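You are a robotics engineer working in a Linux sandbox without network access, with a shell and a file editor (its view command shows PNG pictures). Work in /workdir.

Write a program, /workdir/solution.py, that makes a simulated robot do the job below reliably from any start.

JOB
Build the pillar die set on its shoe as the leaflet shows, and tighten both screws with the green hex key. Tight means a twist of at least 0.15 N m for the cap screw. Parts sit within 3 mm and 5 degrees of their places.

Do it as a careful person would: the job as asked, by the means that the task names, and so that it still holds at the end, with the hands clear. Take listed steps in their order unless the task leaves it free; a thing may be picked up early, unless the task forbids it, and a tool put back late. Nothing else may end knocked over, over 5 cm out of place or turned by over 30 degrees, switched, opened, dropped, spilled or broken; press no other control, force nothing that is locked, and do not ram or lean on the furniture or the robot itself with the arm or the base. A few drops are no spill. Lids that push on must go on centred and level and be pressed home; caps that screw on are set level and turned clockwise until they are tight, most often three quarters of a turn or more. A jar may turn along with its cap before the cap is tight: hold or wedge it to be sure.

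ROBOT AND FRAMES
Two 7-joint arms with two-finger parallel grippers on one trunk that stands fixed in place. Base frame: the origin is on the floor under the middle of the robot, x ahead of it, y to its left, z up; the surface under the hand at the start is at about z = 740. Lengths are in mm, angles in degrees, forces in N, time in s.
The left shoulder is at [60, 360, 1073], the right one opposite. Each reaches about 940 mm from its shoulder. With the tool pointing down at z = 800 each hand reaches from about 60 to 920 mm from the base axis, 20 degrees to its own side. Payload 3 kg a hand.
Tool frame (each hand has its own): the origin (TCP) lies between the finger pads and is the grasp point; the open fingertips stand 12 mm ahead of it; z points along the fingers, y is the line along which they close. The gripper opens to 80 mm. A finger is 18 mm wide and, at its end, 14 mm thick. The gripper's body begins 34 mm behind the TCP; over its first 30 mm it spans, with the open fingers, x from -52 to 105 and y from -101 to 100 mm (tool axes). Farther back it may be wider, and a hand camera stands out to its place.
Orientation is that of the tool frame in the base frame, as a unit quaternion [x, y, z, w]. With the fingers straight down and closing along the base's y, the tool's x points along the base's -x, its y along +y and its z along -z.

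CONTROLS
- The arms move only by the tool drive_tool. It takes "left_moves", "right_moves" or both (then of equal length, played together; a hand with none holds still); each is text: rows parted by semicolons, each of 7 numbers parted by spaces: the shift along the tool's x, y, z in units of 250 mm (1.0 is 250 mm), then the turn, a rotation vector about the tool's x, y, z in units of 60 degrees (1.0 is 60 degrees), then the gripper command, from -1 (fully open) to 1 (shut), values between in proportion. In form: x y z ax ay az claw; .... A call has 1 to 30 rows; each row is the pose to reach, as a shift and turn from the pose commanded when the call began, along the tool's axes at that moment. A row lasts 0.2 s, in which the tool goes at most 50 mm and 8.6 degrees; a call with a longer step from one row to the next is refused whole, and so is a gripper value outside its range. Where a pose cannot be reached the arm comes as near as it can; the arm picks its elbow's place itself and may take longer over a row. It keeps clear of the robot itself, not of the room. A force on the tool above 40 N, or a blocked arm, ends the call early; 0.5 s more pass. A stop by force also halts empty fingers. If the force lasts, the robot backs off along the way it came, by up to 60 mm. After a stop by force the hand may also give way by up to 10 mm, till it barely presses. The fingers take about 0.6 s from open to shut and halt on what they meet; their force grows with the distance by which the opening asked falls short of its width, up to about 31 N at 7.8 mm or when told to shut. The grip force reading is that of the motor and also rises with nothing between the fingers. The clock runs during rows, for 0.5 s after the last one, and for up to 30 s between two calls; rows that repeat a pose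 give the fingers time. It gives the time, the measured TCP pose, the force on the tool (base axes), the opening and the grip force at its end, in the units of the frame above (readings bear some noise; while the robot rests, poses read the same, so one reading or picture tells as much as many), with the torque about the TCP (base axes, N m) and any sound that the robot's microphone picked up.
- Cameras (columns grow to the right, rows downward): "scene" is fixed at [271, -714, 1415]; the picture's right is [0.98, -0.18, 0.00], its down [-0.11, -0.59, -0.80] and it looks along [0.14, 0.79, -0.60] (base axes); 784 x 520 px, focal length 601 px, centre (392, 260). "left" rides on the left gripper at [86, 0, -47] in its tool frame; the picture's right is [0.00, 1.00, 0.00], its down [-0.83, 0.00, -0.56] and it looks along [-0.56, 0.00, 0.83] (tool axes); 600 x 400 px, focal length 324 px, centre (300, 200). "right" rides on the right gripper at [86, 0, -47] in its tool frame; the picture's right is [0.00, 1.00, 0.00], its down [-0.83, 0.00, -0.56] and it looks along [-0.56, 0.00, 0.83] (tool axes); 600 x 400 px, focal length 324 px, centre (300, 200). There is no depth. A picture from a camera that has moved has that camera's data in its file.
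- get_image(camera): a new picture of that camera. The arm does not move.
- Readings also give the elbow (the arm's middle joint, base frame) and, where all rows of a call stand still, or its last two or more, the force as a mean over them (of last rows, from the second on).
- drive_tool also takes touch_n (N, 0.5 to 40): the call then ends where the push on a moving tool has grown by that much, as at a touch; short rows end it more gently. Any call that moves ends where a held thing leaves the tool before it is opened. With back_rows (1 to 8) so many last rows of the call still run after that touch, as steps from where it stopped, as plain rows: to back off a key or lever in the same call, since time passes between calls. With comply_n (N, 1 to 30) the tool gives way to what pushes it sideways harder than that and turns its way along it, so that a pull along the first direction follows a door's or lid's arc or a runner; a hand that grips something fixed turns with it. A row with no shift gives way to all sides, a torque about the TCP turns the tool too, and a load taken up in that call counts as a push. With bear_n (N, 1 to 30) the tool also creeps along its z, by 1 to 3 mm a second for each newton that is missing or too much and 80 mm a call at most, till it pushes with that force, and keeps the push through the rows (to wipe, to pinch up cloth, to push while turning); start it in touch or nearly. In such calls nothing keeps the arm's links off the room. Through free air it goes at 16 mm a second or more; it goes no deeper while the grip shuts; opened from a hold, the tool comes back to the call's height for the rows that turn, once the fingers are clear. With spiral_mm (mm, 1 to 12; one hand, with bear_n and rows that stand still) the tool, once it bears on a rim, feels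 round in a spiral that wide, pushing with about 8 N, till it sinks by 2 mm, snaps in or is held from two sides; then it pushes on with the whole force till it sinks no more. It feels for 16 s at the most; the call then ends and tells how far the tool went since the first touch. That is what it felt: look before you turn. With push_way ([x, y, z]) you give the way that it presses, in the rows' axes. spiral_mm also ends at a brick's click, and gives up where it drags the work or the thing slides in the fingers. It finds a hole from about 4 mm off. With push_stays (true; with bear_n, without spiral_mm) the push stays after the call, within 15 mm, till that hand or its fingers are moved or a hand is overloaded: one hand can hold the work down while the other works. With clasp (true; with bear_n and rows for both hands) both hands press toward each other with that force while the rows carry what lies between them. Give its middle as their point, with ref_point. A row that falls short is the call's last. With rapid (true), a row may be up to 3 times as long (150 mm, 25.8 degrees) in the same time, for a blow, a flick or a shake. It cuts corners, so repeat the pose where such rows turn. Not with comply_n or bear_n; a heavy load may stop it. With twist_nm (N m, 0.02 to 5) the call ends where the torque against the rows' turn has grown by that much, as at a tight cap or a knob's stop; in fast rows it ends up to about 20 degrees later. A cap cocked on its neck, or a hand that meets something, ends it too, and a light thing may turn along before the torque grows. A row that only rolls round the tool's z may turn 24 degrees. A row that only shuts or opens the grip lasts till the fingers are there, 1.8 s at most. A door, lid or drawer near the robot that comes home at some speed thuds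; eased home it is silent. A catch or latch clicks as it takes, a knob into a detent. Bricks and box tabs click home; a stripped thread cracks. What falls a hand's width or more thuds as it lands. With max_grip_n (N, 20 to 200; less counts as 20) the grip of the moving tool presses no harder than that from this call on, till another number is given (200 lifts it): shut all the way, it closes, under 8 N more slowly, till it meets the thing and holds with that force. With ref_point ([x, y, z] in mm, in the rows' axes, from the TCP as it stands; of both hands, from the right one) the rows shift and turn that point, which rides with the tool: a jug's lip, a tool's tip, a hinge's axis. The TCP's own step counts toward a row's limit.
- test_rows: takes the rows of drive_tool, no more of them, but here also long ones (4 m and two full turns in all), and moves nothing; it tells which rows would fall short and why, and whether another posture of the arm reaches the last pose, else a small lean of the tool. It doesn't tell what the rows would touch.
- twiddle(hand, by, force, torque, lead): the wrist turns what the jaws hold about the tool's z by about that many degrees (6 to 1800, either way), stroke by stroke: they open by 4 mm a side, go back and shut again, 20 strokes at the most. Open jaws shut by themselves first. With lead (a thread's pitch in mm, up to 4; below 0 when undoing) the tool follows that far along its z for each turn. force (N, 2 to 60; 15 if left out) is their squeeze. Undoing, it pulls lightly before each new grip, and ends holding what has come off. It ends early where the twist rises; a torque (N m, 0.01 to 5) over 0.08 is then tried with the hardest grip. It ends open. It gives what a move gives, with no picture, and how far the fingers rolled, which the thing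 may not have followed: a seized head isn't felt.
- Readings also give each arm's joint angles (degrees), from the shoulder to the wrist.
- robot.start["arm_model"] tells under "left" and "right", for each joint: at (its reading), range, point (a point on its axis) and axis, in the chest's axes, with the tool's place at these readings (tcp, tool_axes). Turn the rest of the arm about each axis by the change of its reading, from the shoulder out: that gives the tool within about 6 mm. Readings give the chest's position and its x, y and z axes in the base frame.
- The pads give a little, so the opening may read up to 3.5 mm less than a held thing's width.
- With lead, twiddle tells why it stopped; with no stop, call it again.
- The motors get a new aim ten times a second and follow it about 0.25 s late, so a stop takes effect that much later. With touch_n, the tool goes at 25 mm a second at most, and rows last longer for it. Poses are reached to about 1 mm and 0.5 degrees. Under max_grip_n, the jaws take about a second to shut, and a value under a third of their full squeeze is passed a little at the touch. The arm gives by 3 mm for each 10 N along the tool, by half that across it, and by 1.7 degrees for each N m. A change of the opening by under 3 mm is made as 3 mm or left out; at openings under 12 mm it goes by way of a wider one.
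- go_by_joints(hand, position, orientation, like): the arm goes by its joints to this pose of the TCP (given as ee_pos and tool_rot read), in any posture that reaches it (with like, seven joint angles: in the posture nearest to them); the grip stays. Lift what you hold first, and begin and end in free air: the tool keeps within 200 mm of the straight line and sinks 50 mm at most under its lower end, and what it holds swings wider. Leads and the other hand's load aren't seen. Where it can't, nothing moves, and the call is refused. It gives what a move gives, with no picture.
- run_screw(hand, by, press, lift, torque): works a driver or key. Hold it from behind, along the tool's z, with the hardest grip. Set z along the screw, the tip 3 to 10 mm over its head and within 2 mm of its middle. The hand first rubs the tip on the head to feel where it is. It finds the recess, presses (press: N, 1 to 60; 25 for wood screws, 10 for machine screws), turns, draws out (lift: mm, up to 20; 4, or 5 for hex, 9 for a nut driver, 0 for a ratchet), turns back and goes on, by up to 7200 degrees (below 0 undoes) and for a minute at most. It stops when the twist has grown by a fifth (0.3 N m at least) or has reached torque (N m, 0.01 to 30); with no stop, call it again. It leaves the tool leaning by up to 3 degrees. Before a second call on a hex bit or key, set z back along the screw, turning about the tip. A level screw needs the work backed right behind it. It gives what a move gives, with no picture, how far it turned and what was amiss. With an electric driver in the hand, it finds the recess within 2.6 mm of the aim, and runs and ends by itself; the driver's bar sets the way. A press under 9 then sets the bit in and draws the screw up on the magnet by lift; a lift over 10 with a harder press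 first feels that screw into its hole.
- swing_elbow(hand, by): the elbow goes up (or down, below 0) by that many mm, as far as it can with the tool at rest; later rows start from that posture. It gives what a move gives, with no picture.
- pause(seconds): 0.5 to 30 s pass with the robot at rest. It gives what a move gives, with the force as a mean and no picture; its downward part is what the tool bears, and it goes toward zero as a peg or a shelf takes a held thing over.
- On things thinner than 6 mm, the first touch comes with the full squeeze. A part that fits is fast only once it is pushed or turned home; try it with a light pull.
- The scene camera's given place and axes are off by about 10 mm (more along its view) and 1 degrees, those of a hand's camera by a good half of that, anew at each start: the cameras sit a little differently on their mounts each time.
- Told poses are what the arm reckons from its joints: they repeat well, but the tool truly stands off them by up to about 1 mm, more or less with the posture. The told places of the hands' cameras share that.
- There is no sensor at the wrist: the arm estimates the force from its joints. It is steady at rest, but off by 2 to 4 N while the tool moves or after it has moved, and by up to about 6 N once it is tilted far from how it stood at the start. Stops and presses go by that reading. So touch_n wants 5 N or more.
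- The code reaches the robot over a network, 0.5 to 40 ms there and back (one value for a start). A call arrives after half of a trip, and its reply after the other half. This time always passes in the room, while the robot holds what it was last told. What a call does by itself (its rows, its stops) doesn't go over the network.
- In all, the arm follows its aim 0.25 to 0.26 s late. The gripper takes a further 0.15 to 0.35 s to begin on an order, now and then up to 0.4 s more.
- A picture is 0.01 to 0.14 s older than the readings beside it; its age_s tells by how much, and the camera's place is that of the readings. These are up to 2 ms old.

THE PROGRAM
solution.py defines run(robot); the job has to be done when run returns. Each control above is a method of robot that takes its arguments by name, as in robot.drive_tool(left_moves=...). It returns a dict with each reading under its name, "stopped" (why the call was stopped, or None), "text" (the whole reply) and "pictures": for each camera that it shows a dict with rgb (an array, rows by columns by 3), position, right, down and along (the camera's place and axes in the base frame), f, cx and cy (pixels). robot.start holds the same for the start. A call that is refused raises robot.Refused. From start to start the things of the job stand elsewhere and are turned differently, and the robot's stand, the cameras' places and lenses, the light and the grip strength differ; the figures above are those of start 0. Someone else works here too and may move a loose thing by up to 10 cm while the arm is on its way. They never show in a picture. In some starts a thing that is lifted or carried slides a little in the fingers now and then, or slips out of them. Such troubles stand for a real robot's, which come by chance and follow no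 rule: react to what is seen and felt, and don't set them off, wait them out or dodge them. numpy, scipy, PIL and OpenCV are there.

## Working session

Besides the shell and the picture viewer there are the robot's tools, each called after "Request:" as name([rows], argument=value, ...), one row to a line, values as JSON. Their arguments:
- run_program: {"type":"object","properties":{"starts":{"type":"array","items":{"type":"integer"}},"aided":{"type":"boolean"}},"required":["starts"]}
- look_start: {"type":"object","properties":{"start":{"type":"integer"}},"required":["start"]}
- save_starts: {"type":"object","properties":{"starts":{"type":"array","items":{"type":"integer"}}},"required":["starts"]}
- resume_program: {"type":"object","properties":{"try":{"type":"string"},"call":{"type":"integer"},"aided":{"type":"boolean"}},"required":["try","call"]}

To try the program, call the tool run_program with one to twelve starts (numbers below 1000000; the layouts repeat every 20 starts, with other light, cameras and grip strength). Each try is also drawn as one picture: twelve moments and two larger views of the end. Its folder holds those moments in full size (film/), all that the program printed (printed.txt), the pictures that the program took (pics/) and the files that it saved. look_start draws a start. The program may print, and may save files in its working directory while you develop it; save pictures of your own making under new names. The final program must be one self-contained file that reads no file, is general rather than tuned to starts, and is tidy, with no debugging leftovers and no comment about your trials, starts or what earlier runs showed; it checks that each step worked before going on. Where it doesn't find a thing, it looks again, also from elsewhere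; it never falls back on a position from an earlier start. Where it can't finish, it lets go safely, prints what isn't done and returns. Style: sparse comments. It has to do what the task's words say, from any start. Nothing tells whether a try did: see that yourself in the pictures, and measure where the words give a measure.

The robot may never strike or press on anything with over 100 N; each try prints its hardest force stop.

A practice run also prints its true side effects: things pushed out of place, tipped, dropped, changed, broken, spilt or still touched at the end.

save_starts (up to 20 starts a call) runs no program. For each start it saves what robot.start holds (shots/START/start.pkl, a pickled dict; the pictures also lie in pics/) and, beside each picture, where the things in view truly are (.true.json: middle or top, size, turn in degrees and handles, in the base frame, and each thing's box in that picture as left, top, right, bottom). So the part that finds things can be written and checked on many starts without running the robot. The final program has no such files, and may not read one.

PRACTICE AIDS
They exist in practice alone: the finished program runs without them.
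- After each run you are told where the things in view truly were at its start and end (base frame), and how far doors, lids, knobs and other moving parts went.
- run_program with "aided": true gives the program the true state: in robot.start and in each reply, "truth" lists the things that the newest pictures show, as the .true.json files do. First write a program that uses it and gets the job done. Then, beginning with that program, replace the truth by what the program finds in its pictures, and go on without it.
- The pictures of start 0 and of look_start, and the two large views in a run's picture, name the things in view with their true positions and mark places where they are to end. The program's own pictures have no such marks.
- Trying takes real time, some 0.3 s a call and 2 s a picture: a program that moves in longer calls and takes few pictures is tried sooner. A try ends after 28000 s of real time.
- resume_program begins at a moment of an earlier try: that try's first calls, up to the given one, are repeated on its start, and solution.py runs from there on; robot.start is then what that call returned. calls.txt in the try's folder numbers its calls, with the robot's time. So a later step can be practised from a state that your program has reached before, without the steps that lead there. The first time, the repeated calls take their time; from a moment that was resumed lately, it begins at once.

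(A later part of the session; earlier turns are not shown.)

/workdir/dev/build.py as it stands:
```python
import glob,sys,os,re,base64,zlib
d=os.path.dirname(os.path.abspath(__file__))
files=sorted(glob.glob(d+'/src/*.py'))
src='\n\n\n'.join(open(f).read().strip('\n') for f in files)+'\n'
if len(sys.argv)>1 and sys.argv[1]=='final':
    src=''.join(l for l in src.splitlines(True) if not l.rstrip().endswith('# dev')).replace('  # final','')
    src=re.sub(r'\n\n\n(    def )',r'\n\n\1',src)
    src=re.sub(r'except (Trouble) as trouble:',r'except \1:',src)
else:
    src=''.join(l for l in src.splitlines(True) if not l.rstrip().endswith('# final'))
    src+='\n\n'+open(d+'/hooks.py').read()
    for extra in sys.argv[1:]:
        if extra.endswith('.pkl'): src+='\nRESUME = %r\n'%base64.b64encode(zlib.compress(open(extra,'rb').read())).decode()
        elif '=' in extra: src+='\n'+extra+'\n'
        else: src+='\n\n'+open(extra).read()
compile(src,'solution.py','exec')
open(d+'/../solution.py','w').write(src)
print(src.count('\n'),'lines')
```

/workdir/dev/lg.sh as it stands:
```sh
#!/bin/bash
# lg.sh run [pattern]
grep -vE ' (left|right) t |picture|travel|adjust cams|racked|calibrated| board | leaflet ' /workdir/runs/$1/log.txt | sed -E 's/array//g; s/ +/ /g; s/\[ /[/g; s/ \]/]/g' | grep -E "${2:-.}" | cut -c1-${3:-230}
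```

```bash
cd /workdir/dev && cat src/50_job.py
```

```text
# ---------------------------------------------------------------- taking, fitting and putting down

class Fitter:
    def __init__(self, cell, scene):
        self.cell, self.scene = cell, scene

    def hover(self, arm, T, reach):
        self.cell.travel(arm, T, arm.follow(reach.joints, T))

    def grasp(self, part, plan, wary):
        arm, scene, shape = plan.arm, self.scene, part.kind.shape
        arm.jaws(plan.pick.opening)
        self.hover(arm, shifted(plan.pick.tool, 50 * Z), plan.pick)
        views = [arm.view(self.cell.other(arm).gripper())]
        others = [(BOARD, np.eye(4))] + scene.things(part)
        T = fit(shape, plan.pick.part, views, stiffness([2, 2, 0.5], [1.5, 1.5, 4]), others, (7, 5, 4, 3, 2, 2))[0]
        note('sighted', part.kind.name, round(support(shape, T, views, others), 2), twist_between(plan.pick.part, T) * [1, 1, 1, 57.3, 57.3, 57.3], views[0].index)  # dev
        if wary and support(shape, T, views, others) < 0.3 or misfit(part.kind, T, plan.pick.part)[0] > 5:
            scene.forget(part)
            raise Trouble(f'the {part.kind.name} is not where it was')
        if wary and scene.review(views, part):
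            raise Trouble(f'something has moved near the {part.kind.name}')
        goal = T @ inv(plan.pick.part) @ plan.pick.tool
        goal = shifted(goal, (plan.pick.tool[2, 3] - goal[2, 3]) / 2 * Z)
        scene.forget(part)
        stopped = arm.move(shifted(goal, 30 * Z), 15) or arm.move(shifted(goal, 5 * Z), 5, touch_n=7) or arm.move(goal, 1.5, touch_n=6)
        if stopped and arm.tool[2, 3] > goal[2, 3] + 2.5:
            raise Trouble(f'something is in the way at the {part.kind.name}')
        if stopped:
            arm.move(shifted(goal, (arm.tool[2, 3] + 0.5 - goal[2, 3]) * Z))
        arm.jaws(0)
        part.in_hand = inv(arm.tool) @ T
        part.in_hand[1, 3] = inv(plan.grip.tool)[1, 3]
        note('gripped', part.kind.name, 'want', round(plan.grip.width, 1), 'got', arm.width, 'off', twist_between(goal, arm.tool)[:3])  # dev
        arm.load = part
        return -4.5 < arm.width - plan.grip.width < 2.5 and arm.width > 2

    def take(self, part, plan, wary):
        if not self.grasp(part, plan, wary) or plan.arm.shift(22 * Z, 6):
            self.let_go(plan.arm, plan.pick.opening, 0)
            self.scene.forget(part)
            raise Trouble(f'the {part.kind.name} could not be lifted')

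    def let_go(self, arm, opening, rise):
        part, arm.load = arm.load, None
        part.pose = arm.tool @ part.in_hand
        arm.jaws(max(opening, arm.width + 5))
        arm.rest()
        arm.shift(12 * Z, 4)
        arm.shift(rise * Z, 25)

    def watch(self, arm, points, earlier):
        """A view of the points from the other hand, from the side."""
        return self.cell.look(self.cell.other(arm), points, (205, 250, 310), earlier, self.scene.assembly() + arm.gripper(),
                              (-36, -24, -12, 0), partner=arm)

    def gauge(self, arm, views):
        """Measures how the part sits in the hand, and where its guides stand; gives the change in mm and degrees."""
        part, scene = arm.load, self.scene
        shape, around = part.kind.shape, scene.assembly()
        prior = stiffness([2, 0.8, 2], [1, 3, 1], arm.tool)

        def tried(x, z, roll):
            T = arm.tool @ shifted(turn(Y, roll), [x, 0, z]) @ part.in_hand
            T = fit(shape, T, views, prior, around, (8, 6, 4, 3, 2))[0]
            return support(shape, T, views, around), T

        best = tried(0, 0, 0)
        note('   in hand', round(best[0], 2), twist_between(part.in_hand, inv(arm.tool) @ best[1]) * [1, 1, 1, 57.3, 57.3, 57.3])  # dev
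        if best[0] < 0.55:
            others = [tried(*start) for start in itertools.product((-5, 0, 5), (-5, 0, 5, 10), (-24, -10, 0, 10, 24))]
            best = max([(best[0] + 0.07, best[1])] + others, key=first)
        T, = scene.refit(views, [(shape, best[1], prior)])
        note('   gauged', [round(support(shape, T, [v], around), 2) for v in views], twist_between(part.in_hand, inv(arm.tool) @ T) * [1, 1, 1, 57.3, 57.3, 57.3], [round(float(v.camera[:3, 2] @ arm.tool[:3, 1]), 2) for v in views], [int(v.project(T[:3, 3])[1]) for v in views])  # dev
        change = misfit(part.kind, part.in_hand, inv(arm.tool) @ T)
        part.in_hand = inv(arm.tool) @ T
        return change

    def insert(self, step, part, plan):
        arm, scene, cell = plan.arm, self.scene, self.cell
        watcher, release = cell.other(arm), plan.place.part[2, 3]
        spin = inv(way_in(scene, step, release)) @ plan.place.part

        def tool_at(z):
            return way_in(scene, step, z) @ spin @ inv(part.in_hand)

        def height():
            return (arm.tool @ part.in_hand)[2, 3]

        def both_views():
            return [arm.view()] + [watcher.view(arm.gripper()) for _ in side]

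        def measure(views):
            change, tool = self.gauge(arm, views), tool_at(release)
            if gap(tool, plan.place.tool)[1] > 8 and (angle(tool[:3, 2], -Z) > 64 or arm.follow(arm.joints, tool) is None):
                raise Trouble(f'the {step} has turned in the fingers')
            return change

        self.hover(arm, tool_at(step.entry + 20), plan.place)
        arm.bound_for = [plan.place.joints, arm.joints]
        own = [arm.view()]
        mouth = apply(way_in(scene, step, step.entry), part.kind.skin[part.kind.skin[:, 2] < part.kind.bottom + 12])
        side = self.watch(arm, np.vstack([mouth, mouth + 20 * Z])[::3], own)
        change = measure(own + side)
        for attempt in range(4):
            arm.move(tool_at(step.entry + 7), 10, touch_n=8)
            if attempt or max(change) > 2.5:
                measure(both_views())
            arm.move(tool_at(step.entry + 3), 4, touch_n=8)
            room = cell.relief.headroom(apply(tool_at(release), np.vstack([fingers_at(arm.width), HAND_SKIN])), 1)
            lowest = max(release + max(1.2 - room, 0), step.seat)
            if arm.move(tool_at(lowest), 2.5, touch_n=7) and attempt and height() > lowest + 3:
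                note('   stopped at', round(height(), 1))  # dev
                arm.feel_for_hole(9, 4)
                note('   spiralled', arm.said.splitlines()[-4:])  # dev
            note('lowered', step, 'to', round(height(), 1), 'aim', round(lowest, 1), 'F', arm.force, 'off', twist_between(tool_at(height()), arm.tool)[:2])  # dev
            if height() < min(lowest + 3, step.entry - 1) or attempt and height() < step.entry - 6:
                break
        else:
            raise Trouble(f'the {step} does not go in')
        self.let_go(arm, plan.place.opening, step.entry - step.seat + 15)
        views = both_views()
        arm.bound_for = []
        if not self.confirm(step, part, views):
            raise Trouble(f'the {step} is not on its seat')

    def confirm(self, step, part, views, least=0.38):
        """Tells whether the part has come to its seat; takes more views where these leave a doubt."""
        scene, shape, seat = self.scene, part.kind.shape, way_in(self.scene, step, step.seat)
        around, prior = scene.assembly() + [(BOARD, np.eye(4))], stiffness([0.8, 0.8, 2], 1.5)
        part.last, part.pose = seat, None
        for enough in (0.5, least):
            if enough == least or not views:
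                self.cell.relief = Relief([(BOARD, np.eye(4)), (shape, way_in(scene, step, step.entry))] + scene.things())
                views = views + scene.close_views(apply(seat, part.kind.top * Z), 190, 2)
            adjust(views, [], around, [(shape, seat)], (3, 2))
            starts = wobbles(part.kind, seat) + [way_in(scene, step, z) for z in np.arange(step.seat + 3, step.entry + 1, 3)]
            fits = [fit(shape, start, views, prior, around, (3, 3, 2))[0] for start in starts]
            tries = [(support(shape, T, views, around), T) for T in fits]
            merit, T = max(tries, key=lambda tried: tried[0] + 0.07 * is_seated(part.kind, tried[1], seat))
            note('confirm', step, round(merit, 2), T[:3, 3], 'lean', T[:2, 2] * 57.3, 'yaw', round(heading(T[:3, 0]), 1), 'profile', [(int(T[2, 3].round()), round(float(m), 2)) for m, T in tries[:5]])  # dev
            seated = merit > enough and is_seated(part.kind, T, seat)
            if seated and merit < CLEAR:
                seated = scene.search(views, part).find(part.kind, seat[:2, 3], (50, 50))[0] < SURE
            if seated:
                part.pose, = scene.refit(views, [(shape, T, prior)])
                part.fitted, step.part = part is not scene.key, part
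                break
        if not seated and merit > CLEAR:
            part.pose = T
        scene.update()
        return seated

    def set_down(self, part, plan):
        arm = plan.arm
        self.hover(arm, shifted(plan.place.part @ inv(part.in_hand), 30 * Z), plan.place)
        self.gauge(arm, [arm.view()])
        goal = plan.place.part @ inv(part.in_hand)
        goal = shifted(goal, Z * max(0.6 - apply(goal, fingers_at(plan.place.opening))[:, 2].min(), 0))
        if arm.move(shifted(goal, 4 * Z), 5, touch_n=7) or arm.move(goal, 1.5, touch_n=6):
            arm.shift(0.6 * Z)
        self.let_go(arm, plan.place.opening, 40)
        self.scene.forget(part)

    def push(self, part, arm, start, stroke):
        note('PUSH', part.kind.name, arm.side, start[:3, 3], stroke)  # dev
        arm.jaws(0)
        self.cell.travel(arm, shifted(start, 40 * Z))
        if not (arm.move(shifted(start, 15 * Z), 10) or arm.move(start, 2.5, touch_n=7)):
            arm.move(shifted(start, stroke), 4, touch_n=10)
            arm.move(shifted(arm.tool, -4 * unit(stroke)))
            part.pose = shifted(part.pose, stroke)
        arm.shift(50 * Z, 15)
        arm.jaws(80)
        self.scene.forget(part)

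    def move_past_key(self, step, part):
        """The far hand holds the hex key up out of the way while the near one moves the part to open ground."""
        scene, key, plan = self.scene, self.scene.key, None
        stands = alike(KEY, key.pose)
        hold = plan_move(self.cell, scene.relief(key), stands, grips(KEY), stands, np.zeros(len(stands)), 20,
                         spared=self.cell.nearer(part.pose[:3, 3]))
        if hold:
            note('HOLD KEY', show(hold))  # dev
            hold.place = hold.pick
            self.take(key, hold, False)
            try:
                self.cell.park(hold.arm)
                if plan := plan_setting_down(scene, step, part, HOPELESS):
                    note('PLAN past key', show(plan))  # dev
                    self.take(part, plan, False)
                    self.set_down(part, plan)
            finally:
                self.insert(HOLDER, key, hold)
        return plan is not None

    def free(self, step, part):
        """Gets a part out of a place where no grip has room."""
        key = self.scene.key
        by_key = part is not key and key.pose is not None and gap(key.pose, part.pose)[0] < 150
        if push := plan_push(self.scene, part):
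            self.push(part, *push)
        elif not (by_key and self.move_past_key(step, part)):
            raise Lost(f'there is no room to take the {part.kind.name}')

    def square_up(self, step):
        """Draws the screwed-up plates back to the middle, where the tightening has pushed them round."""
        scene, plate = self.scene, step.part
        home = shifted(scene.shoe, (plate.pose[2, 3] - scene.shoe[2, 3]) * Z)
        for _ in range(3):
            note('SQUARE', misfit(plate.kind, plate.pose, home), [(p.kind.name[-6:], p.pose[:3, 3]) for p in scene.parts if p.kind in (BUSH, TOP_PLATE, SCREW)])  # dev
            choice = [grip for grip in grips(plate.kind) if grip.width > 25 and not grip.aside]
            starts, was = alike(plate.kind, plate.pose), plate.pose
            plan = plan_move(self.cell, scene.relief(plate), starts, choice, starts, np.zeros(len(starts)), 14)
            if plan is None or max(misfit(plate.kind, was, home)) < 1.4:
                return
            try:
                gripped = self.grasp(plate, plan, False)
                back = turn(Z, 90 - (heading(was[:3, 0]) - heading(home[:3, 0]) + 90) % 180)
                change = shifted(back, home[:3, 3] - apply(back, was[:3, 3]))
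                if gripped:
                    plan.arm.move(change @ plan.arm.tool, 0.7, touch_n=12)
                    for part in scene.parts:
                        if part.fitted and part.kind in (TOP_PLATE, PUNCH, SCREW):
                            part.pose = change @ part.pose
                    was = change @ was
                self.let_go(plan.arm, plan.pick.opening, 40)
            except Trouble as trouble:
                note('TROUBLE', trouble)  # dev
                self.recover()
            plate.pose, plate.fitted = was, True
            scene.update()
            if views := scene.close_views(was[:3, 3], 200, 2):
                scene.refit(views)
                scene.verify(plate, views)

    def recover(self):
        """Brings both hands up into free air, empty."""
        for arm in self.cell.arms:
            arm.bound_for = []
            points = np.vstack([fingers_at(arm.width)] + ([apply(arm.load.in_hand, arm.load.kind.skin)] if arm.load else []))
            room = self.cell.relief.headroom(apply(arm.tool, points), 10)
            with contextlib.suppress(Trouble):
                if room < 60:
                    arm.shift(min(60 - room, 120) * Z, 10)
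        for arm in self.cell.arms:
            for _ in range(3):
                with contextlib.suppress(Trouble):
                    if arm.load and (plan := plan_getting_rid(self.scene, arm)):
                        self.set_down(arm.load, plan)
            if arm.load:
                raise Lost(f'there is no place to put the {arm.load.kind.name} down')

    def build(self, step):
        self.cell.mishaps = []
        for attempt in range(12):
            plan, lifted = None, False
            try:
                parts = self.scene.loose_ones(step.kind)
                choice = plan_step(self.scene, step, parts)
                if choice is None:
                    self.free(step, parts[attempt % len(parts)])
                    continue
                part, plan, fits = choice
                note('PLAN', step, part.pose[:3, 3], angle(part.pose[:3, 2], Z).round(), 'fit' if fits else 'SET DOWN', show(plan))  # dev
                self.take(part, plan, attempt < 3)
                lifted = True
                if fits:
                    return self.insert(step, part, plan)
                self.set_down(part, plan)
            except Trouble as trouble:
                note('TROUBLE', trouble)  # dev
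                fell = lifted and fits and part.pose is None and plan.arm.load is None and plan.arm.claw > 0.9
                if plan and not fell:
                    self.cell.mishaps.append((plan.arm, plan.place.tool if lifted else plan.pick.tool))
                self.recover()
                if fell and gap(part.last, way_in(self.scene, step, step.seat))[0] < 150 and self.confirm(step, part, [], 0.45):
                    return
                if len(self.cell.mishaps) > 6:
                    break
        raise Lost(f'the {step} would not go in')
```

```bash
cd /workdir/dev && python3 build.py 'LIMIT = 6300' && tail -3 ../solution.py && free -m
```

```text
2342 lines
    return restored(robot, _pickle.loads(_zlib.decompress(_b64.b64decode(RESUME)))) if RESUME else Job(_Counted(robot))

LIMIT = 6300
               total        used        free      shared  buff/cache   available
Mem:            3984         325        3682          13         199        3658
Swap:              0           0           0
```

Request:
run_program(starts=[122,124,128,129,130,131,132,133,135,139])

```text
start 122: the program ran to its end; ended at 1297 s after 872 calls; force stops 0; side effects: none; picture: runs/024_start122/film.png
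truly, at the start (base frame, mm): guide pillar middle [607.0, 122.0, 809.0], turned -90.0 degrees; dowel middle [607.0, 37.0, 775.0], turned -90.0 degrees; urethane spring middle [498.0, 143.0, 777.0], turned -109.0 degrees; guide bush middle [392.0, -19.0, 767.0], turned 77.0 degrees; guide pillar middle [607.0, 77.0, 809.0], turned -90.0 degrees; dowel middle [607.0, 3.0, 775.0], turned -90.0 degrees; urethane spring middle [535.0, 56.0, 777.0], turned -90.0 degrees; guide bush middle [481.0, 79.0, 767.0], turned 39.0 degrees; die plate middle [371.0, 99.0, 757.0], turned 50.0 degrees; die button middle [549.0, 133.0, 762.0], turned -47.0 degrees; stripper bridge middle [497.0, -429.0, 761.0], turned 171.0 degrees; blue top plate middle [597.0, -140.0, 759.0], turned -90.0 degrees; headed punch middle [491.0, -353.0, 774.0], turned -14.0 degrees; shank plate middle [360.0, -215.0, 768.0], turned 9.0 degrees; cap screw middle [504.0, -259.0, 757.0], turned -50.0 degrees; cap screw middle [444.0, -280.0, 757.0], turned 157.0 degrees
truly, at the end (base frame, mm): guide pillar middle [479.0, -204.0, 811.0], turned -149.0 degrees; urethane spring middle [481.0, -76.0, 799.0], turned -165.0 degrees; guide bush middle [481.0, -76.0, 839.0], turned 118.0 degrees; guide pillar middle [480.0, -76.0, 811.0], turned 148.0 degrees; urethane spring middle [479.0, -204.0, 799.0], turned -149.0 degrees; guide bush middle [479.0, -204.0, 839.0], turned 56.0 degrees; die plate middle [480.0, -141.0, 780.0], turned 90.0 degrees; blue top plate middle [479.0, -140.0, 837.0], turned -90.0 degrees; shank plate middle [479.0, -140.0, 863.0], turned 90.0 degrees; cap screw middle [479.0, -167.0, 852.0], turned -100.0 degrees; cap screw middle [480.0, -113.0, 852.0], turned 4.0 degrees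; green hex key middle [607.0, -401.0, 818.0], turned 0.0 degrees; die shoe middle [480.0, -140.0, 763.0], turned -90.0 degrees; pillar set board middle [505.0, -140.0, 763.0], turned -90.0 degrees; pillar die set leaflet middle [775.0, -118.0, 873.0], turned -96.0 degrees
The die set is built and both screws are tight.

start 124: the program ran to its end; ended at 1254 s after 851 calls; force stops 0; side effects: none; picture: runs/024_start124/film.png
truly, at the start (base frame, mm): guide pillar middle [557.0, 172.0, 809.0], turned -90.0 degrees; dowel middle [557.0, 87.0, 775.0], turned -90.0 degrees; urethane spring middle [454.0, 160.0, 777.0], turned -170.0 degrees; guide bush middle [497.0, 49.0, 767.0], turned -35.0 degrees; guide pillar middle [557.0, 127.0, 809.0], turned -90.0 degrees; dowel middle [557.0, 53.0, 775.0], turned -90.0 degrees; urethane spring middle [418.0, 52.0, 777.0], turned 107.0 degrees; die plate middle [358.0, 134.0, 758.0], turned 26.0 degrees; die button middle [341.0, 26.0, 762.0], turned -16.0 degrees; stripper bridge middle [316.0, -195.0, 757.0], turned 116.0 degrees; blue top plate middle [547.0, -90.0, 759.0], turned -90.0 degrees; headed punch middle [529.0, -316.0, 774.0], turned 90.0 degrees; shank plate middle [414.0, -339.0, 771.0], turned 6.0 degrees; cap screw middle [484.0, -361.0, 757.0], turned -134.0 degrees; cap screw middle [386.0, -231.0, 757.0], turned -145.0 degrees; green hex key middle [557.0, -352.0, 818.0], turned 0.0 degrees
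truly, at the end (base frame, mm): guide pillar middle [430.0, -154.0, 811.0], turned 165.0 degrees; urethane spring middle [431.0, -26.0, 799.0], turned 36.0 degrees; guide bush middle [431.0, -26.0, 839.0], turned -80.0 degrees; guide pillar middle [430.0, -26.0, 811.0], turned -133.0 degrees; urethane spring middle [430.0, -154.0, 799.0], turned 87.0 degrees; guide bush middle [430.0, -154.0, 839.0], turned 50.0 degrees; die plate middle [430.0, -89.0, 780.0], turned -91.0 degrees; stripper bridge middle [430.0, -90.0, 795.0], turned -90.0 degrees; blue top plate middle [430.0, -91.0, 837.0], turned -90.0 degrees; shank plate middle [430.0, -90.0, 863.0], turned 90.0 degrees; cap screw middle [430.0, -64.0, 852.0], turned 22.0 degrees; cap screw middle [430.0, -118.0, 852.0], turned -84.0 degrees; green hex key middle [557.0, -352.0, 818.0], turned 0.0 degrees; pillar die set leaflet middle [766.0, -120.0, 873.0], turned -107.0 degrees; die shoe middle [430.0, -90.0, 763.0], turned -90.0 degrees; pillar set board middle [455.0, -90.0, 763.0], turned -90.0 degrees
The die set is built and both screws are tight.

start 128: the program ran to its end; ended at 1446 s after 965 calls; force stops 2, the hardest at 53 N; side effects: none; picture: runs/024_start128/film.png
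truly, at the start (base frame, mm): guide pillar middle [557.0, 272.0, 809.0], turned -90.0 degrees; dowel middle [557.0, 187.0, 775.0], turned -90.0 degrees; urethane spring middle [485.0, 268.0, 777.0], turned -90.0 degrees; guide bush middle [338.0, 103.0, 767.0], turned 138.0 degrees; guide pillar middle [557.0, 227.0, 809.0], turned -90.0 degrees; dowel middle [557.0, 153.0, 775.0], turned -90.0 degrees; urethane spring middle [451.0, 222.0, 777.0], turned -13.0 degrees; guide bush middle [510.0, 151.0, 767.0], turned 77.0 degrees; die plate middle [329.0, 234.0, 758.0], turned -70.0 degrees; die button middle [358.0, 40.0, 762.0], turned -17.0 degrees; stripper bridge middle [314.0, -91.0, 757.0], turned 171.0 degrees; blue top plate middle [547.0, 10.0, 759.0], turned -90.0 degrees; headed punch middle [302.0, -253.0, 748.0], turned 82.0 degrees; shank plate middle [475.0, -254.0, 771.0], turned -87.0 degrees; cap screw middle [320.0, -224.0, 752.0], turned -145.0 degrees; cap screw middle [592.0, 100.0, 745.0], turned 41.0 degrees
truly, at the end (base frame, mm): guide pillar middle [429.0, -53.0, 811.0], turned 89.0 degrees; guide bush middle [430.0, 75.0, 839.0], turned 149.0 degrees; guide pillar middle [430.0, 75.0, 811.0], turned 123.0 degrees; urethane spring middle [430.0, 75.0, 799.0], turned -52.0 degrees; guide bush middle [429.0, -53.0, 839.0], turned 43.0 degrees; die plate middle [430.0, 11.0, 780.0], turned -90.0 degrees; blue top plate middle [429.0, 11.0, 837.0], turned -90.0 degrees; shank plate middle [429.0, 10.0, 863.0], turned 90.0 degrees; cap screw middle [429.0, 38.0, 852.0], turned -54.0 degrees; cap screw middle [429.0, -16.0, 852.0], turned -78.0 degrees; green hex key middle [555.0, -254.0, 818.0], turned 0.0 degrees; die shoe middle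 [430.0, 11.0, 763.0], turned -90.0 degrees; pillar set board middle [455.0, 10.0, 763.0], turned -90.0 degrees; pillar die set leaflet middle [758.0, 66.0, 873.0], turned -102.0 degrees
The die set is built and both screws are tight.

start 129: the program ran to its end; ended at 1344 s after 910 calls; force stops 0; side effects: none; picture: runs/024_start129/film.png
truly, at the start (base frame, mm): guide pillar middle [607.0, 322.0, 809.0], turned -90.0 degrees; dowel middle [607.0, 237.0, 775.0], turned -90.0 degrees; urethane spring middle [551.0, 257.0, 777.0], turned 80.0 degrees; guide bush middle [404.0, 389.0, 754.0], turned 1.0 degrees; guide pillar middle [607.0, 277.0, 809.0], turned -90.0 degrees; dowel middle [607.0, 203.0, 775.0], turned -90.0 degrees; urethane spring middle [498.0, 251.0, 777.0], turned 123.0 degrees; guide bush middle [376.0, 61.0, 767.0], turned -89.0 degrees; die plate middle [407.0, 265.0, 758.0], turned -90.0 degrees; die button middle [462.0, 184.0, 762.0], turned 162.0 degrees; stripper bridge middle [334.0, -110.0, 749.0], turned -92.0 degrees; blue top plate middle [597.0, 60.0, 759.0], turned -90.0 degrees; headed punch middle [641.0, 249.0, 762.0], turned -33.0 degrees; shank plate middle [387.0, 130.0, 771.0], turned 112.0 degrees; cap screw middle [448.0, -219.0, 757.0], turned 107.0 degrees; cap screw middle [489.0, -139.0, 757.0], turned -145.0 degrees
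truly, at the end (base frame, mm): guide pillar middle [479.0, -4.0, 811.0], turned 103.0 degrees; urethane spring middle [481.0, 125.0, 799.0], turned -8.0 degrees; guide bush middle [479.0, -3.0, 839.0], turned 109.0 degrees; guide pillar middle [480.0, 124.0, 811.0], turned 136.0 degrees; urethane spring middle [479.0, -4.0, 799.0], turned 26.0 degrees; guide bush middle [481.0, 125.0, 839.0], turned -67.0 degrees; die plate middle [480.0, 59.0, 780.0], turned -90.0 degrees; die button middle [480.0, 59.0, 784.0], turned 179.0 degrees; stripper bridge middle [479.0, 60.0, 795.0], turned -90.0 degrees; blue top plate middle [480.0, 61.0, 837.0], turned -91.0 degrees; shank plate middle [480.0, 60.0, 863.0], turned 90.0 degrees; cap screw middle [480.0, 88.0, 852.0], turned 55.0 degrees; cap screw middle [479.0, 34.0, 852.0], turned -95.0 degrees; green hex key middle [607.0, -199.0, 818.0], turned 0.0 degrees; die shoe middle [480.0, 60.0, 763.0], turned -90.0 degrees; pillar set board middle [505.0, 60.0, 763.0], turned -90.0 degrees
The die set is built and both screws are tight.

start 130: the program ran to its end; ended at 1243 s after 877 calls; force stops 0; side effects: none; picture: runs/024_start130/film.png
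truly, at the start (base frame, mm): guide pillar middle [657.0, 272.0, 809.0], turned -90.0 degrees; dowel middle [657.0, 187.0, 775.0], turned -90.0 degrees; urethane spring middle [394.0, 101.0, 755.0], turned -89.0 degrees; guide bush middle [503.0, 213.0, 767.0], turned -112.0 degrees; guide pillar middle [657.0, 227.0, 809.0], turned -90.0 degrees; dowel middle [657.0, 153.0, 775.0], turned -90.0 degrees; urethane spring middle [391.0, 210.0, 755.0], turned -89.0 degrees; guide bush middle [614.0, 130.0, 767.0], turned 95.0 degrees; die plate middle [424.0, 299.0, 756.0], turned -41.0 degrees; die button middle [618.0, -113.0, 762.0], turned -8.0 degrees; stripper bridge middle [415.0, -122.0, 757.0], turned -33.0 degrees; blue top plate middle [647.0, 10.0, 759.0], turned -90.0 degrees; headed punch middle [402.0, -252.0, 748.0], turned -65.0 degrees; shank plate middle [494.0, -240.0, 771.0], turned -109.0 degrees; cap screw middle [401.0, -217.0, 745.0], turned 32.0 degrees; cap screw middle [495.0, -135.0, 757.0], turned -153.0 degrees
truly, at the end (base frame, mm): guide pillar middle [529.0, -54.0, 811.0], turned -120.0 degrees; urethane spring middle [529.0, -54.0, 799.0], turned -112.0 degrees; guide bush middle [531.0, 74.0, 839.0], turned -119.0 degrees; guide pillar middle [530.0, 74.0, 811.0], turned -158.0 degrees; urethane spring middle [531.0, 74.0, 799.0], turned -110.0 degrees; guide bush middle [529.0, -54.0, 839.0], turned 170.0 degrees; die plate middle [530.0, 10.0, 780.0], turned -91.0 degrees; die button middle [530.0, 10.0, 784.0], turned -58.0 degrees; stripper bridge middle [530.0, 11.0, 795.0], turned -91.0 degrees; blue top plate middle [530.0, 9.0, 837.0], turned -91.0 degrees; shank plate middle [530.0, 10.0, 863.0], turned -90.0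 degrees; cap screw middle [530.0, 36.0, 852.0], turned 172.0 degrees; cap screw middle [529.0, -18.0, 852.0], turned -99.0 degrees; green hex key middle [658.0, -251.0, 818.0], turned -1.0 degrees; die shoe middle [530.0, 10.0, 763.0], turned -90.0 degrees; pillar set board middle [555.0, 10.0, 763.0], turned -90.0 degrees
The die set is built and both screws are tight.

start 131: the program ran to its end; ended at 1315 s after 876 calls; force stops 0; side effects: none; picture: runs/024_start131/film.png
truly, at the start (base frame, mm): guide pillar middle [657.0, 172.0, 809.0], turned -90.0 degrees; dowel middle [657.0, 87.0, 775.0], turned -90.0 degrees; urethane spring middle [595.0, 198.0, 777.0], turned -150.0 degrees; guide bush middle [579.0, 42.0, 767.0], turned 52.0 degrees; guide pillar middle [657.0, 127.0, 809.0], turned -90.0 degrees; dowel middle [657.0, 53.0, 775.0], turned -90.0 degrees; urethane spring middle [585.0, 106.0, 777.0], turned -90.0 degrees; guide bush middle [537.0, 160.0, 767.0], turned 85.0 degrees; die plate middle [417.0, 88.0, 756.0], turned -65.0 degrees; die button middle [496.0, 37.0, 762.0], turned -76.0 degrees; stripper bridge middle [529.0, -391.0, 757.0], turned 102.0 degrees; blue top plate middle [647.0, -90.0, 759.0], turned -90.0 degrees; headed punch middle [576.0, -387.0, 762.0], turned 65.0 degrees; shank plate middle [427.0, -190.0, 771.0], turned -103.0 degrees; cap screw middle [537.0, -226.0, 757.0], turned -165.0 degrees; cap screw middle [593.0, -412.0, 745.0], turned -176.0 degrees
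truly, at the end (base frame, mm): guide pillar middle [529.0, -154.0, 811.0], turned 148.0 degrees; urethane spring middle [529.0, -154.0, 799.0], turned 142.0 degrees; guide bush middle [529.0, -154.0, 839.0], turned -9.0 degrees; guide pillar middle [530.0, -26.0, 811.0], turned -136.0 degrees; urethane spring middle [531.0, -25.0, 799.0], turned -35.0 degrees; guide bush middle [530.0, -26.0, 839.0], turned 163.0 degrees; die plate middle [530.0, -90.0, 780.0], turned -89.0 degrees; stripper bridge middle [530.0, -89.0, 795.0], turned 91.0 degrees; blue top plate middle [529.0, -90.0, 837.0], turned -90.0 degrees; shank plate middle [530.0, -89.0, 863.0], turned -90.0 degrees; cap screw middle [529.0, -117.0, 852.0], turned -66.0 degrees; cap screw middle [529.0, -63.0, 852.0], turned 42.0 degrees; green hex key middle [657.0, -352.0, 818.0], turned 0.0 degrees; die shoe middle [530.0, -90.0, 763.0], turned -90.0 degrees; pillar die set leaflet middle [806.0, -109.0, 873.0], turned -90.0 degrees; pillar set board middle [555.0, -90.0, 763.0], turned -90.0 degrees
The die set is built and both screws are tight.

start 132: the program ran to its end; ended at 1305 s after 907 calls; force stops 0; side effects: none; picture: runs/024_start132/film.png
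truly, at the start (base frame, mm): guide pillar middle [757.0, 222.0, 809.0], turned -90.0 degrees; dowel middle [757.0, 137.0, 775.0], turned -90.0 degrees; urethane spring middle [713.0, 165.0, 777.0], turned -53.0 degrees; guide bush middle [627.0, 229.0, 767.0], turned -117.0 degrees; guide pillar middle [757.0, 177.0, 809.0], turned -90.0 degrees; dowel middle [757.0, 103.0, 775.0], turned -90.0 degrees; urethane spring middle [561.0, 85.0, 777.0], turned -73.0 degrees; guide bush middle [623.0, 156.0, 767.0], turned -90.0 degrees; die plate middle [540.0, 261.0, 755.0], turned 171.0 degrees; die button middle [763.0, 69.0, 762.0], turned 12.0 degrees; stripper bridge middle [525.0, -3.0, 757.0], turned 41.0 degrees; blue top plate middle [747.0, -40.0, 759.0], turned -90.0 degrees; headed punch middle [619.0, 109.0, 774.0], turned 117.0 degrees; shank plate middle [646.0, -288.0, 771.0], turned 13.0 degrees; cap screw middle [564.0, -132.0, 757.0], turned 143.0 degrees; cap screw middle [504.0, -341.0, 745.0], turned 6.0 degrees
truly, at the end (base frame, mm): guide pillar middle [630.0, -104.0, 811.0], turned -1.0 degrees; urethane spring middle [631.0, 24.0, 799.0], turned 22.0 degrees; guide bush middle [630.0, 24.0, 839.0], turned -165.0 degrees; guide pillar middle [630.0, 24.0, 811.0], turned -12.0 degrees; urethane spring middle [629.0, -104.0, 799.0], turned -111.0 degrees; guide bush middle [629.0, -103.0, 839.0], turned -48.0 degrees; die plate middle [630.0, -40.0, 780.0], turned 90.0 degrees; stripper bridge middle [630.0, -40.0, 795.0], turned 91.0 degrees; blue top plate middle [629.0, -40.0, 837.0], turned -90.0 degrees; shank plate middle [629.0, -40.0, 863.0], turned 90.0 degrees; cap screw middle [629.0, -13.0, 852.0], turned 118.0 degrees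; cap screw middle [629.0, -67.0, 852.0], turned 114.0 degrees; green hex key middle [755.0, -305.0, 818.0], turned -1.0 degrees; die shoe middle [630.0, -40.0, 763.0], turned -90.0 degrees; pillar set board middle [655.0, -40.0, 763.0], turned -90.0 degrees
The die set is built and both screws are tight.

start 133: the program ran to its end; ended at 1271 s after 869 calls; force stops 0; side effects: none; picture: runs/024_start133/film.png
truly, at the start (base frame, mm): guide pillar middle [557.0, 122.0, 809.0], turned -90.0 degrees; dowel middle [557.0, 37.0, 775.0], turned -90.0 degrees; urethane spring middle [491.0, 148.0, 777.0], turned 30.0 degrees; guide bush middle [435.0, 167.0, 760.0], turned -157.0 degrees; guide pillar middle [557.0, 77.0, 809.0], turned -90.0 degrees; dowel middle [557.0, 3.0, 775.0], turned -90.0 degrees; urethane spring middle [482.0, 16.0, 777.0], turned -111.0 degrees; guide bush middle [349.0, -162.0, 767.0], turned 166.0 degrees; die plate middle [396.0, 56.0, 758.0], turned 47.0 degrees; die button middle [304.0, -21.0, 751.0], turned 90.0 degrees; stripper bridge middle [322.0, -291.0, 757.0], turned 123.0 degrees; blue top plate middle [547.0, -140.0, 759.0], turned -90.0 degrees; headed punch middle [319.0, -396.0, 762.0], turned 33.0 degrees; shank plate middle [445.0, -311.0, 771.0], turned -111.0 degrees; cap screw middle [492.0, -320.0, 757.0], turned 143.0 degrees; cap screw middle [382.0, -338.0, 757.0], turned 120.0 degrees
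truly, at the end (base frame, mm): guide pillar middle [430.0, -204.0, 811.0], turned -164.0 degrees; urethane spring middle [429.0, -204.0, 799.0], turned 30.0 degrees; guide bush middle [429.0, -204.0, 839.0], turned -111.0 degrees; guide pillar middle [430.0, -76.0, 811.0], turned -168.0 degrees; urethane spring middle [430.0, -76.0, 799.0], turned -145.0 degrees; guide bush middle [429.0, -76.0, 839.0], turned 75.0 degrees; die plate middle [431.0, -140.0, 780.0], turned 90.0 degrees; stripper bridge middle [430.0, -139.0, 795.0], turned -90.0 degrees; blue top plate middle [429.0, -140.0, 837.0], turned -90.0 degrees; shank plate middle [430.0, -140.0, 863.0], turned -90.0 degrees; cap screw middle [429.0, -167.0, 852.0], turned -48.0 degrees; cap screw middle [429.0, -113.0, 852.0], turned 20.0 degrees; green hex key middle [558.0, -401.0, 818.0], turned 0.0 degrees; die shoe middle [430.0, -140.0, 763.0], turned -90.0 degrees; pillar set board middle [455.0, -140.0, 763.0], turned -90.0 degrees; pillar die set leaflet middle [762.0, -198.0, 873.0], turned -75.0 degrees
The die set is built and both screws are tight.

start 135: the program ran to its end; ended at 1304 s after 900 calls; force stops 1, the hardest at 40 N; side effects: none; picture: runs/024_start135/film.png
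truly, at the start (base frame, mm): guide pillar middle [607.0, 222.0, 809.0], turned -90.0 degrees; dowel middle [607.0, 137.0, 775.0], turned -90.0 degrees; urethane spring middle [548.0, 129.0, 777.0], turned 26.0 degrees; guide bush middle [406.0, 243.0, 767.0], turned 50.0 degrees; guide pillar middle [607.0, 177.0, 809.0], turned -90.0 degrees; dowel middle [607.0, 103.0, 775.0], turned -90.0 degrees; urethane spring middle [419.0, 93.0, 777.0], turned -16.0 degrees; guide bush middle [443.0, 162.0, 767.0], turned -98.0 degrees; die plate middle [494.0, 258.0, 756.0], turned -34.0 degrees; die button middle [387.0, -6.0, 762.0], turned -95.0 degrees; stripper bridge middle [359.0, -181.0, 752.0], turned 98.0 degrees; blue top plate middle [597.0, -40.0, 759.0], turned -90.0 degrees; headed punch middle [642.0, -239.0, 762.0], turned -96.0 degrees; shank plate middle [458.0, -250.0, 771.0], turned -149.0 degrees; cap screw middle [526.0, -156.0, 757.0], turned 158.0 degrees; cap screw middle [403.0, -57.0, 757.0], turned 75.0 degrees
truly, at the end (base frame, mm): guide pillar middle [479.0, -103.0, 811.0], turned -149.0 degrees; urethane spring middle [480.0, 25.0, 799.0], turned -41.0 degrees; guide bush middle [478.0, -103.0, 839.0], turned -17.0 degrees; guide pillar middle [480.0, 25.0, 811.0], turned 116.0 degrees; urethane spring middle [479.0, -103.0, 799.0], turned -1.0 degrees; guide bush middle [479.0, 25.0, 839.0], turned -140.0 degrees; die plate middle [480.0, -39.0, 780.0], turned -90.0 degrees; stripper bridge middle [479.0, -40.0, 795.0], turned 89.0 degrees; blue top plate middle [478.0, -39.0, 837.0], turned -90.0 degrees; shank plate middle [479.0, -39.0, 863.0], turned 90.0 degrees; cap screw middle [478.0, -66.0, 852.0], turned -91.0 degrees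; cap screw middle [479.0, -12.0, 852.0], turned 57.0 degrees; green hex key middle [607.0, -302.0, 818.0], turned 1.0 degrees; die shoe middle [480.0, -39.0, 763.0], turned -90.0 degrees; pillar die set leaflet middle [809.0, -123.0, 873.0], turned -82.0 degrees; pillar set board middle [505.0, -40.0, 763.0], turned -90.0 degrees
The die set is built and both screws are tight.

start 139: the program ran to its end; ended at 1305 s after 917 calls; force stops 0; side effects: none; picture: runs/024_start139/film.png
truly, at the start (base frame, mm): guide pillar middle [657.0, 272.0, 809.0], turned -90.0 degrees; dowel middle [657.0, 187.0, 775.0], turned -90.0 degrees; urethane spring middle [534.0, 159.0, 777.0], turned 178.0 degrees; guide bush middle [519.0, 316.0, 760.0], turned -23.0 degrees; guide pillar middle [657.0, 227.0, 809.0], turned -90.0 degrees; dowel middle [657.0, 153.0, 775.0], turned -90.0 degrees; urethane spring middle [602.0, 279.0, 777.0], turned 119.0 degrees; guide bush middle [389.0, 90.0, 754.0], turned -97.0 degrees; die plate middle [436.0, 245.0, 758.0], turned -110.0 degrees; die button middle [602.0, 123.0, 762.0], turned -106.0 degrees; stripper bridge middle [549.0, -283.0, 757.0], turned -91.0 degrees; blue top plate middle [647.0, 10.0, 759.0], turned -90.0 degrees; headed punch middle [469.0, -224.0, 774.0], turned 157.0 degrees; shank plate middle [504.0, -125.0, 771.0], turned -179.0 degrees; cap screw middle [580.0, -142.0, 757.0], turned 92.0 degrees; cap screw middle [632.0, -288.0, 751.0], turned -71.0 degrees
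truly, at the end (base frame, mm): guide pillar middle [530.0, -54.0, 811.0], turned -79.0 degrees; urethane spring middle [531.0, 74.0, 799.0], turned -177.0 degrees; guide bush middle [530.0, 74.0, 839.0], turned 170.0 degrees; guide pillar middle [530.0, 74.0, 811.0], turned -136.0 degrees; urethane spring middle [529.0, -54.0, 799.0], turned 49.0 degrees; guide bush middle [529.0, -54.0, 839.0], turned -40.0 degrees; die plate middle [530.0, 10.0, 780.0], turned -89.0 degrees; die button middle [530.0, 9.0, 784.0], turned -14.0 degrees; stripper bridge middle [530.0, 9.0, 795.0], turned -90.0 degrees; blue top plate middle [530.0, 10.0, 837.0], turned -90.0 degrees; shank plate middle [530.0, 10.0, 863.0], turned -90.0 degrees; cap screw middle [530.0, 37.0, 852.0], turned 72.0 degrees; cap screw middle [530.0, -17.0, 852.0], turned -55.0 degrees; green hex key middle [656.0, -250.0, 818.0], turned -1.0 degrees; die shoe middle [530.0, 10.0, 763.0], turned -90.0 degrees; pillar set board middle [555.0, 10.0, 763.0], turned -90.0 degrees
The die set is built and both screws are tight.
```

```bash
cd /workdir/dev && for s in 122 124 128 129 130 131 132 133 135 139; do echo "== $s"; ./lg.sh 024_start$s 'TROUBLE|NO WAY|PUSH|HOLD|STUCK|Trace|S proof|S felt|above 40|force on the tool (was|exc)' 170; done
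```

```text
== 122
 419.2 c170 TROUBLE something has moved near the die button
2792.2 c763 S proof tip [-23.65 -26.01 109.43] depth 3.54 F [1.2 -1.6 2.3] M 0.26 yaw -51.6 q7 -102.4 w 15.7 ['stopped in row 6 (right hand): the torque grew by the amoun
3246.5 c820 S proof tip [-22.7 28.96 109.41] depth 4.15 F [0.2 -2.1 2.5] M 0.25 yaw -68.8 q7 -80.7 w 15.8 ['stopped in row 4 (right hand): the torque grew by the amount a
== 124
2725.4 c693 S proof tip [-24.13 -25.87 108.9] depth 4.49 F [-0.3 0.4 -0.5] M 0.11 yaw -35.4 q7 -108.8 w 15.7 ['stopped in row 6 (right hand): the torque grew by the amoun
3372.1 c799 S proof tip [-22.85 28.9 109.45] depth 3.97 F [-2.1 -0.9 1.3] M 0.19 yaw -50.2 q7 -91.0 w 15.7 ['stopped in row 6 (right hand): the torque grew by the amount 
== 128
1416.1 c437 TROUBLE something has moved near the punch
1462.3 c452 TROUBLE the left arm was stopped on its way
1468.2 c455 NO WAY left [54.5 19.9 0.7 117.6 -41.1 45.1 75.] [-177.03 -259.93 54.24] [63.45 38.63 12.77 107.83 -74.26 42.54 -55.27] 2
1468.4 c456 NO WAY left [54.5 19.9 0.7 117.6 -41.1 45.1 75.] [-177.03 -259.93 54.24] [63.45 38.63 12.77 107.83 -74.26 42.54 -55.27] 1
1473.8 c459 NO WAY left [30.4 -21.4 -47. 132.7 -17. 63.5 -6.6] [-177.03 -259.93 54.24] [63.45 38.63 12.77 107.83 -74.26 42.54 -55.27] 0
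1473.8 c459 TROUBLE the left arm has no way there
1511.1 c471 TROUBLE the left arm was stopped on its way
1586.0 c501 TROUBLE the punch slipped out
3297.0 c869 S proof tip [-24.3 -26.03 109.41] depth 4.48 F [-1.6 -0.4 -0.5] M -0.01 yaw -28.2 q7 -108.5 w 15.6 ['stops so far: 2, the hardest at 53 N', 'stopped in row 8 
3623.7 c914 S proof tip [-22.2 28.86 109.34] depth 4.45 F [-2.3 -1. -1.8] M 0.16 yaw -5.9 q7 -124.1 w 15.6 ['stops so far: 2, the hardest at 53 N', 'stopped in row 6 (rig
== 129
 489.8 c206 NO WAY right [36.6 5.7 19.9 162.2 -113. 50. -14.5] [-76.04 -200.08 50.45] [21.7 24.47 8.73 128.05 -3.83 57.85 -176.66] 2
 491.0 c207 NO WAY right [36.6 5.7 19.9 162.2 -113. 50. -14.5] [-76.04 -200.08 50.45] [21.7 24.47 8.73 128.05 -3.83 57.85 -176.66] 1
2789.3 c770 S proof tip [-24.87 -26.88 109.52] depth 3.85 F [-0.7 -0.3 0.9] M 0.15 yaw -106.5 q7 -30.5 w 15.6 ['stopped in row 6 (right hand): the torque grew by the amou
3389.9 c859 S proof tip [-22.45 27.89 109.46] depth 4.23 F [-0.7 -1.9 0.7] M 0.09 yaw 43.5 q7 -169.0 w 15.6 ['stopped in row 8 (right hand): the torque grew by the amount
== 130
2825.1 c738 S proof tip [-24.63 -26.66 109.75] depth 3.43 F [0.1 0.6 0.9] M 0.05 yaw -108.7 q7 -35.4 w 15.5 ['stopped in row 7 (right hand): the torque grew by the amount
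3373.3 c826 S proof tip [-23.93 27.35 109.61] depth 3.81 F [0.4 -0.8 3.1] M 0.07 yaw -18.3 q7 -114.4 w 15.5 ['stopped in row 8 (right hand): the torque grew by the amount
== 131
1182.0 c388 PUSH blue top plate left [133.17 0.17 15.26] [-11. -0. 0.]
1244.1 c407 PUSH blue top plate right [126.49 0.03 14.01] [-8. 0. 0.]
1293.4 c424 PUSH blue top plate left [123.85 0.39 14.02] [-8. -0.01 0.]
2604.7 c706 STUCK [3.4 0.8 -4.3]
2725.1 c718 S proof tip [-24.1 -26.41 109.33] depth 4.1 F [0.2 -0.2 -1.2] M 0.13 yaw -77.3 q7 -75.7 w 15.7 ['stopped in row 5 (right hand): the torque grew by the amount 
3389.7 c824 S proof tip [-22.95 28.55 109.39] depth 3.97 F [1.7 -0.2 0.2] M 0.13 yaw -29.7 q7 -115.6 w 15.7 ['stopped in row 6 (right hand): the torque grew by the amount
== 132
1504.4 c521 TROUBLE something is in the way at the cap screw
3047.4 c778 S proof tip [-23.52 -25.41 109.56] depth 4.08 F [-1.8 1.5 1.5] M 0.11 yaw -76.6 q7 -71.3 w 15.7 ['stopped in row 8 (right hand): the torque grew by the amount
3518.2 c855 S proof tip [-22.09 28.72 109.64] depth 3.93 F [-1.7 2.8 0.5] M 0.18 yaw -73.9 q7 -68.1 w 15.7 ['stopped in row 8 (right hand): the torque grew by the amount 
== 133
 468.2 c187 NO WAY left [-13.5 44.9 58.4 130.8 -30.8 -1.8 -31.2] [-137.05 -151.16 67.71] [58.42 45.49 14.87 91.09 -36.28 46.85 -140.36] 2
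1108.2 c385 TROUBLE the guide bush could not be lifted
2929.1 c772 S proof tip [-24.56 -26.51 110.23] depth 3.75 F [0.2 -1.5 -0.9] M 0.18 yaw -59.9 q7 -88.8 w 15.6 ['stopped in row 12 (right hand): the torque grew by the amou
3252.6 c817 S proof tip [-22.63 27.9 110.] depth 3.42 F [1.5 -1.3 -0.] M 0.17 yaw 8.3 q7 -153.2 w 15.6 ['stopped in row 7 (right hand): the torque grew by the amount aske
== 135
3193.8 c803 S proof tip [-22.67 -26.21 109.65] depth 3.62 F [-0.4 1.4 -0.6] M 0.22 yaw -161.3 q7 -19.2 w 15.7 ['stops so far: 1, the hardest at 40 N', 'stopped in row 6 (
3543.3 c848 S proof tip [-23.53 29.13 110.01] depth 3.49 F [-0.2 0.7 0.7] M 0.35 yaw -74.4 q7 -64.8 w 15.7 ['stops so far: 1, the hardest at 40 N', 'stopped in row 5 (rig
== 139
 609.7 c247 TROUBLE something has moved near the guide pillar
2753.2 c740 S proof tip [-25.36 -25.98 109.44] depth 4.1 F [1.1 -0.9 2.2] M 0.14 yaw -66.5 q7 -76.7 w 15.7 ['stopped in row 7 (right hand): the torque grew by the amount 
3472.0 c866 S proof tip [-22.95 28.58 109.49] depth 4.14 F [0.2 0.5 0.5] M 0.17 yaw -60.2 q7 -73.8 w 15.7 ['stopped in row 7 (right hand): the torque grew by the amount a
```

```bash
cd /workdir/runs && for s in 128 135; do echo "== $s"; grep -n -i 'stopped' 024_start$s/log.txt | grep -v 'changed by as much\|torque grew' | cut -c1-420; done; ls 024_start128
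```

```text
== 128
571:1125.5 c357    stopped at 107.6
572:1158.5 c358 left t 559.3 at [-22.42  61.18  94.02] F [0.9 2.3 0.6] w 23.4 q [  18.   13.   18.  141.   -8.   29. -182.] stopped in row 2 (left hand): it sank and bears again, or is held from two sides; the commanded pose is now the measured one
573:1158.5 c358    spiralled ['the left tool went since the first touch: [1.3, -1.5, -11.0]', 'chest position: [0.1, 0.0, 1073.1]', 'chest axes: [[1.0, 0.0, 0.0], [0.0, 1.0, 0.0], [0.0, 0.0, 1.0]]', 'stopped in row 2 (left hand): it sank and bears again, or is held from two sides; the commanded pose is now the measured one']
632:1276.1 c394    stopped at 107.0
633:1299.9 c395 left t 610.0 at [-21.7  -64.12  94.01] F [0.2 0.4 1.5] w 23.7 q [  35.   23.   12.  124.   -4.   36. -131.] stopped in row 2 (left hand): it sank and bears again, or is held from two sides; the commanded pose is now the measured one
634:1299.9 c395    spiralled ['the left tool went since the first touch: [1.1, 0.6, -12.4]', 'chest position: [0.2, 0.0, 1073.1]', 'chest axes: [[1.0, 0.0, -0.0001], [0.0, 1.0, 0.0], [0.0001, 0.0, 1.0]]', 'stopped in row 2 (left hand): it sank and bears again, or is held from two sides; the commanded pose is now the measured one']
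727:1454.1 c451 left t 693.7 at [  -5.63 -111.54   97.74] F [9.4  0.09 2.91] w 35.4 q [ 55.  28.  -1. 116. -46.  39.  81.] stopped (left hand): the force on the tool passed its limit at 40 N (the readings are from after the stop); the commanded pose is now the measured one
729:1462.3 c452 TROUBLE the left arm was stopped on its way
757:1505.0 c470 left t 720.8 at [-14.73 -94.06 114.16] F [  0.19 -16.3   -1.33] w 10.5 q [  24.   28.   23.  114.    2.   48. -133.] stopped (left hand): the force on the tool passed its limit at 53 N (the readings are from after the stop); the commanded pose is now the measured one
759:1511.1 c471 TROUBLE the left arm was stopped on its way
804:1586.0 c501 right t 768.1 at [ -15.35 -174.46  178.75] F [-0.3 -1.  -2.7] w 0.0 q [ 13.   4.   6. 135.  25.  66.  32.] stopped in row 5 (right hand): the held thing left the tool; the commanded pose is now the measured one
== 135
300: 426.8 c183    stopped at 41.7
301: 537.1 c184 left t 265.4 at [-24.86   1.56  46.5 ] F [-0.3 -0.7  1.2] w 21.4 q [ 35.  31.   8. 120.  -8.  29. -26.] stopped in row 2 (left hand): the force on the tool passed its limit at 40 N (the readings are from after the stop); the commanded pose is now the measured one
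302: 537.1 c184    spiralled ['chest position: [0.0, 0.0, 1072.9]', 'chest axes: [[1.0, 0.0, 0.0], [0.0, 1.0, 0.0], [0.0, 0.0, 1.0]]', 'stops so far: 1, the hardest at 40 N', 'stopped in row 2 (left hand): the force on the tool passed its limit at 40 N (the readings are from after the stop); the commanded pose is now the measured one']
604:1188.7 c376    stopped at 108.8
605:1220.6 c377 left t 560.5 at [-22.88  65.64  94.23] F [ 0.1 -0.1  1.7] w 23.4 q [ 28.  21.  10. 128.  -3.  34. -80.] stopped in row 2 (left hand): it sank and bears again, or is held from two sides; the commanded pose is now the measured one
606:1220.6 c377    spiralled ['chest position: [0.1, 0.0, 1072.9]', 'chest axes: [[1.0, 0.0, 0.0], [0.0, 1.0, 0.0], [0.0, 0.0, 1.0]]', 'stops so far: 1, the hardest at 40 N', 'stopped in row 2 (left hand): it sank and bears again, or is held from two sides; the commanded pose is now the measured one']
calls.txt
film
film.png
log.txt
pics
printed.txt
sketch.pkl
solution.py
state_0059.pkl
state_0088.pkl
state_0119.pkl
state_0149.pkl
state_0179.pkl
state_0208.pkl
state_0238.pkl
state_0270.pkl
state_0301.pkl
state_0330.pkl
state_0366.pkl
state_0403.pkl
state_0432.pkl
state_0591.pkl
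state_0620.pkl
state_0682.pkl
state_0742.pkl
state_0941.pkl
views.pkl
```

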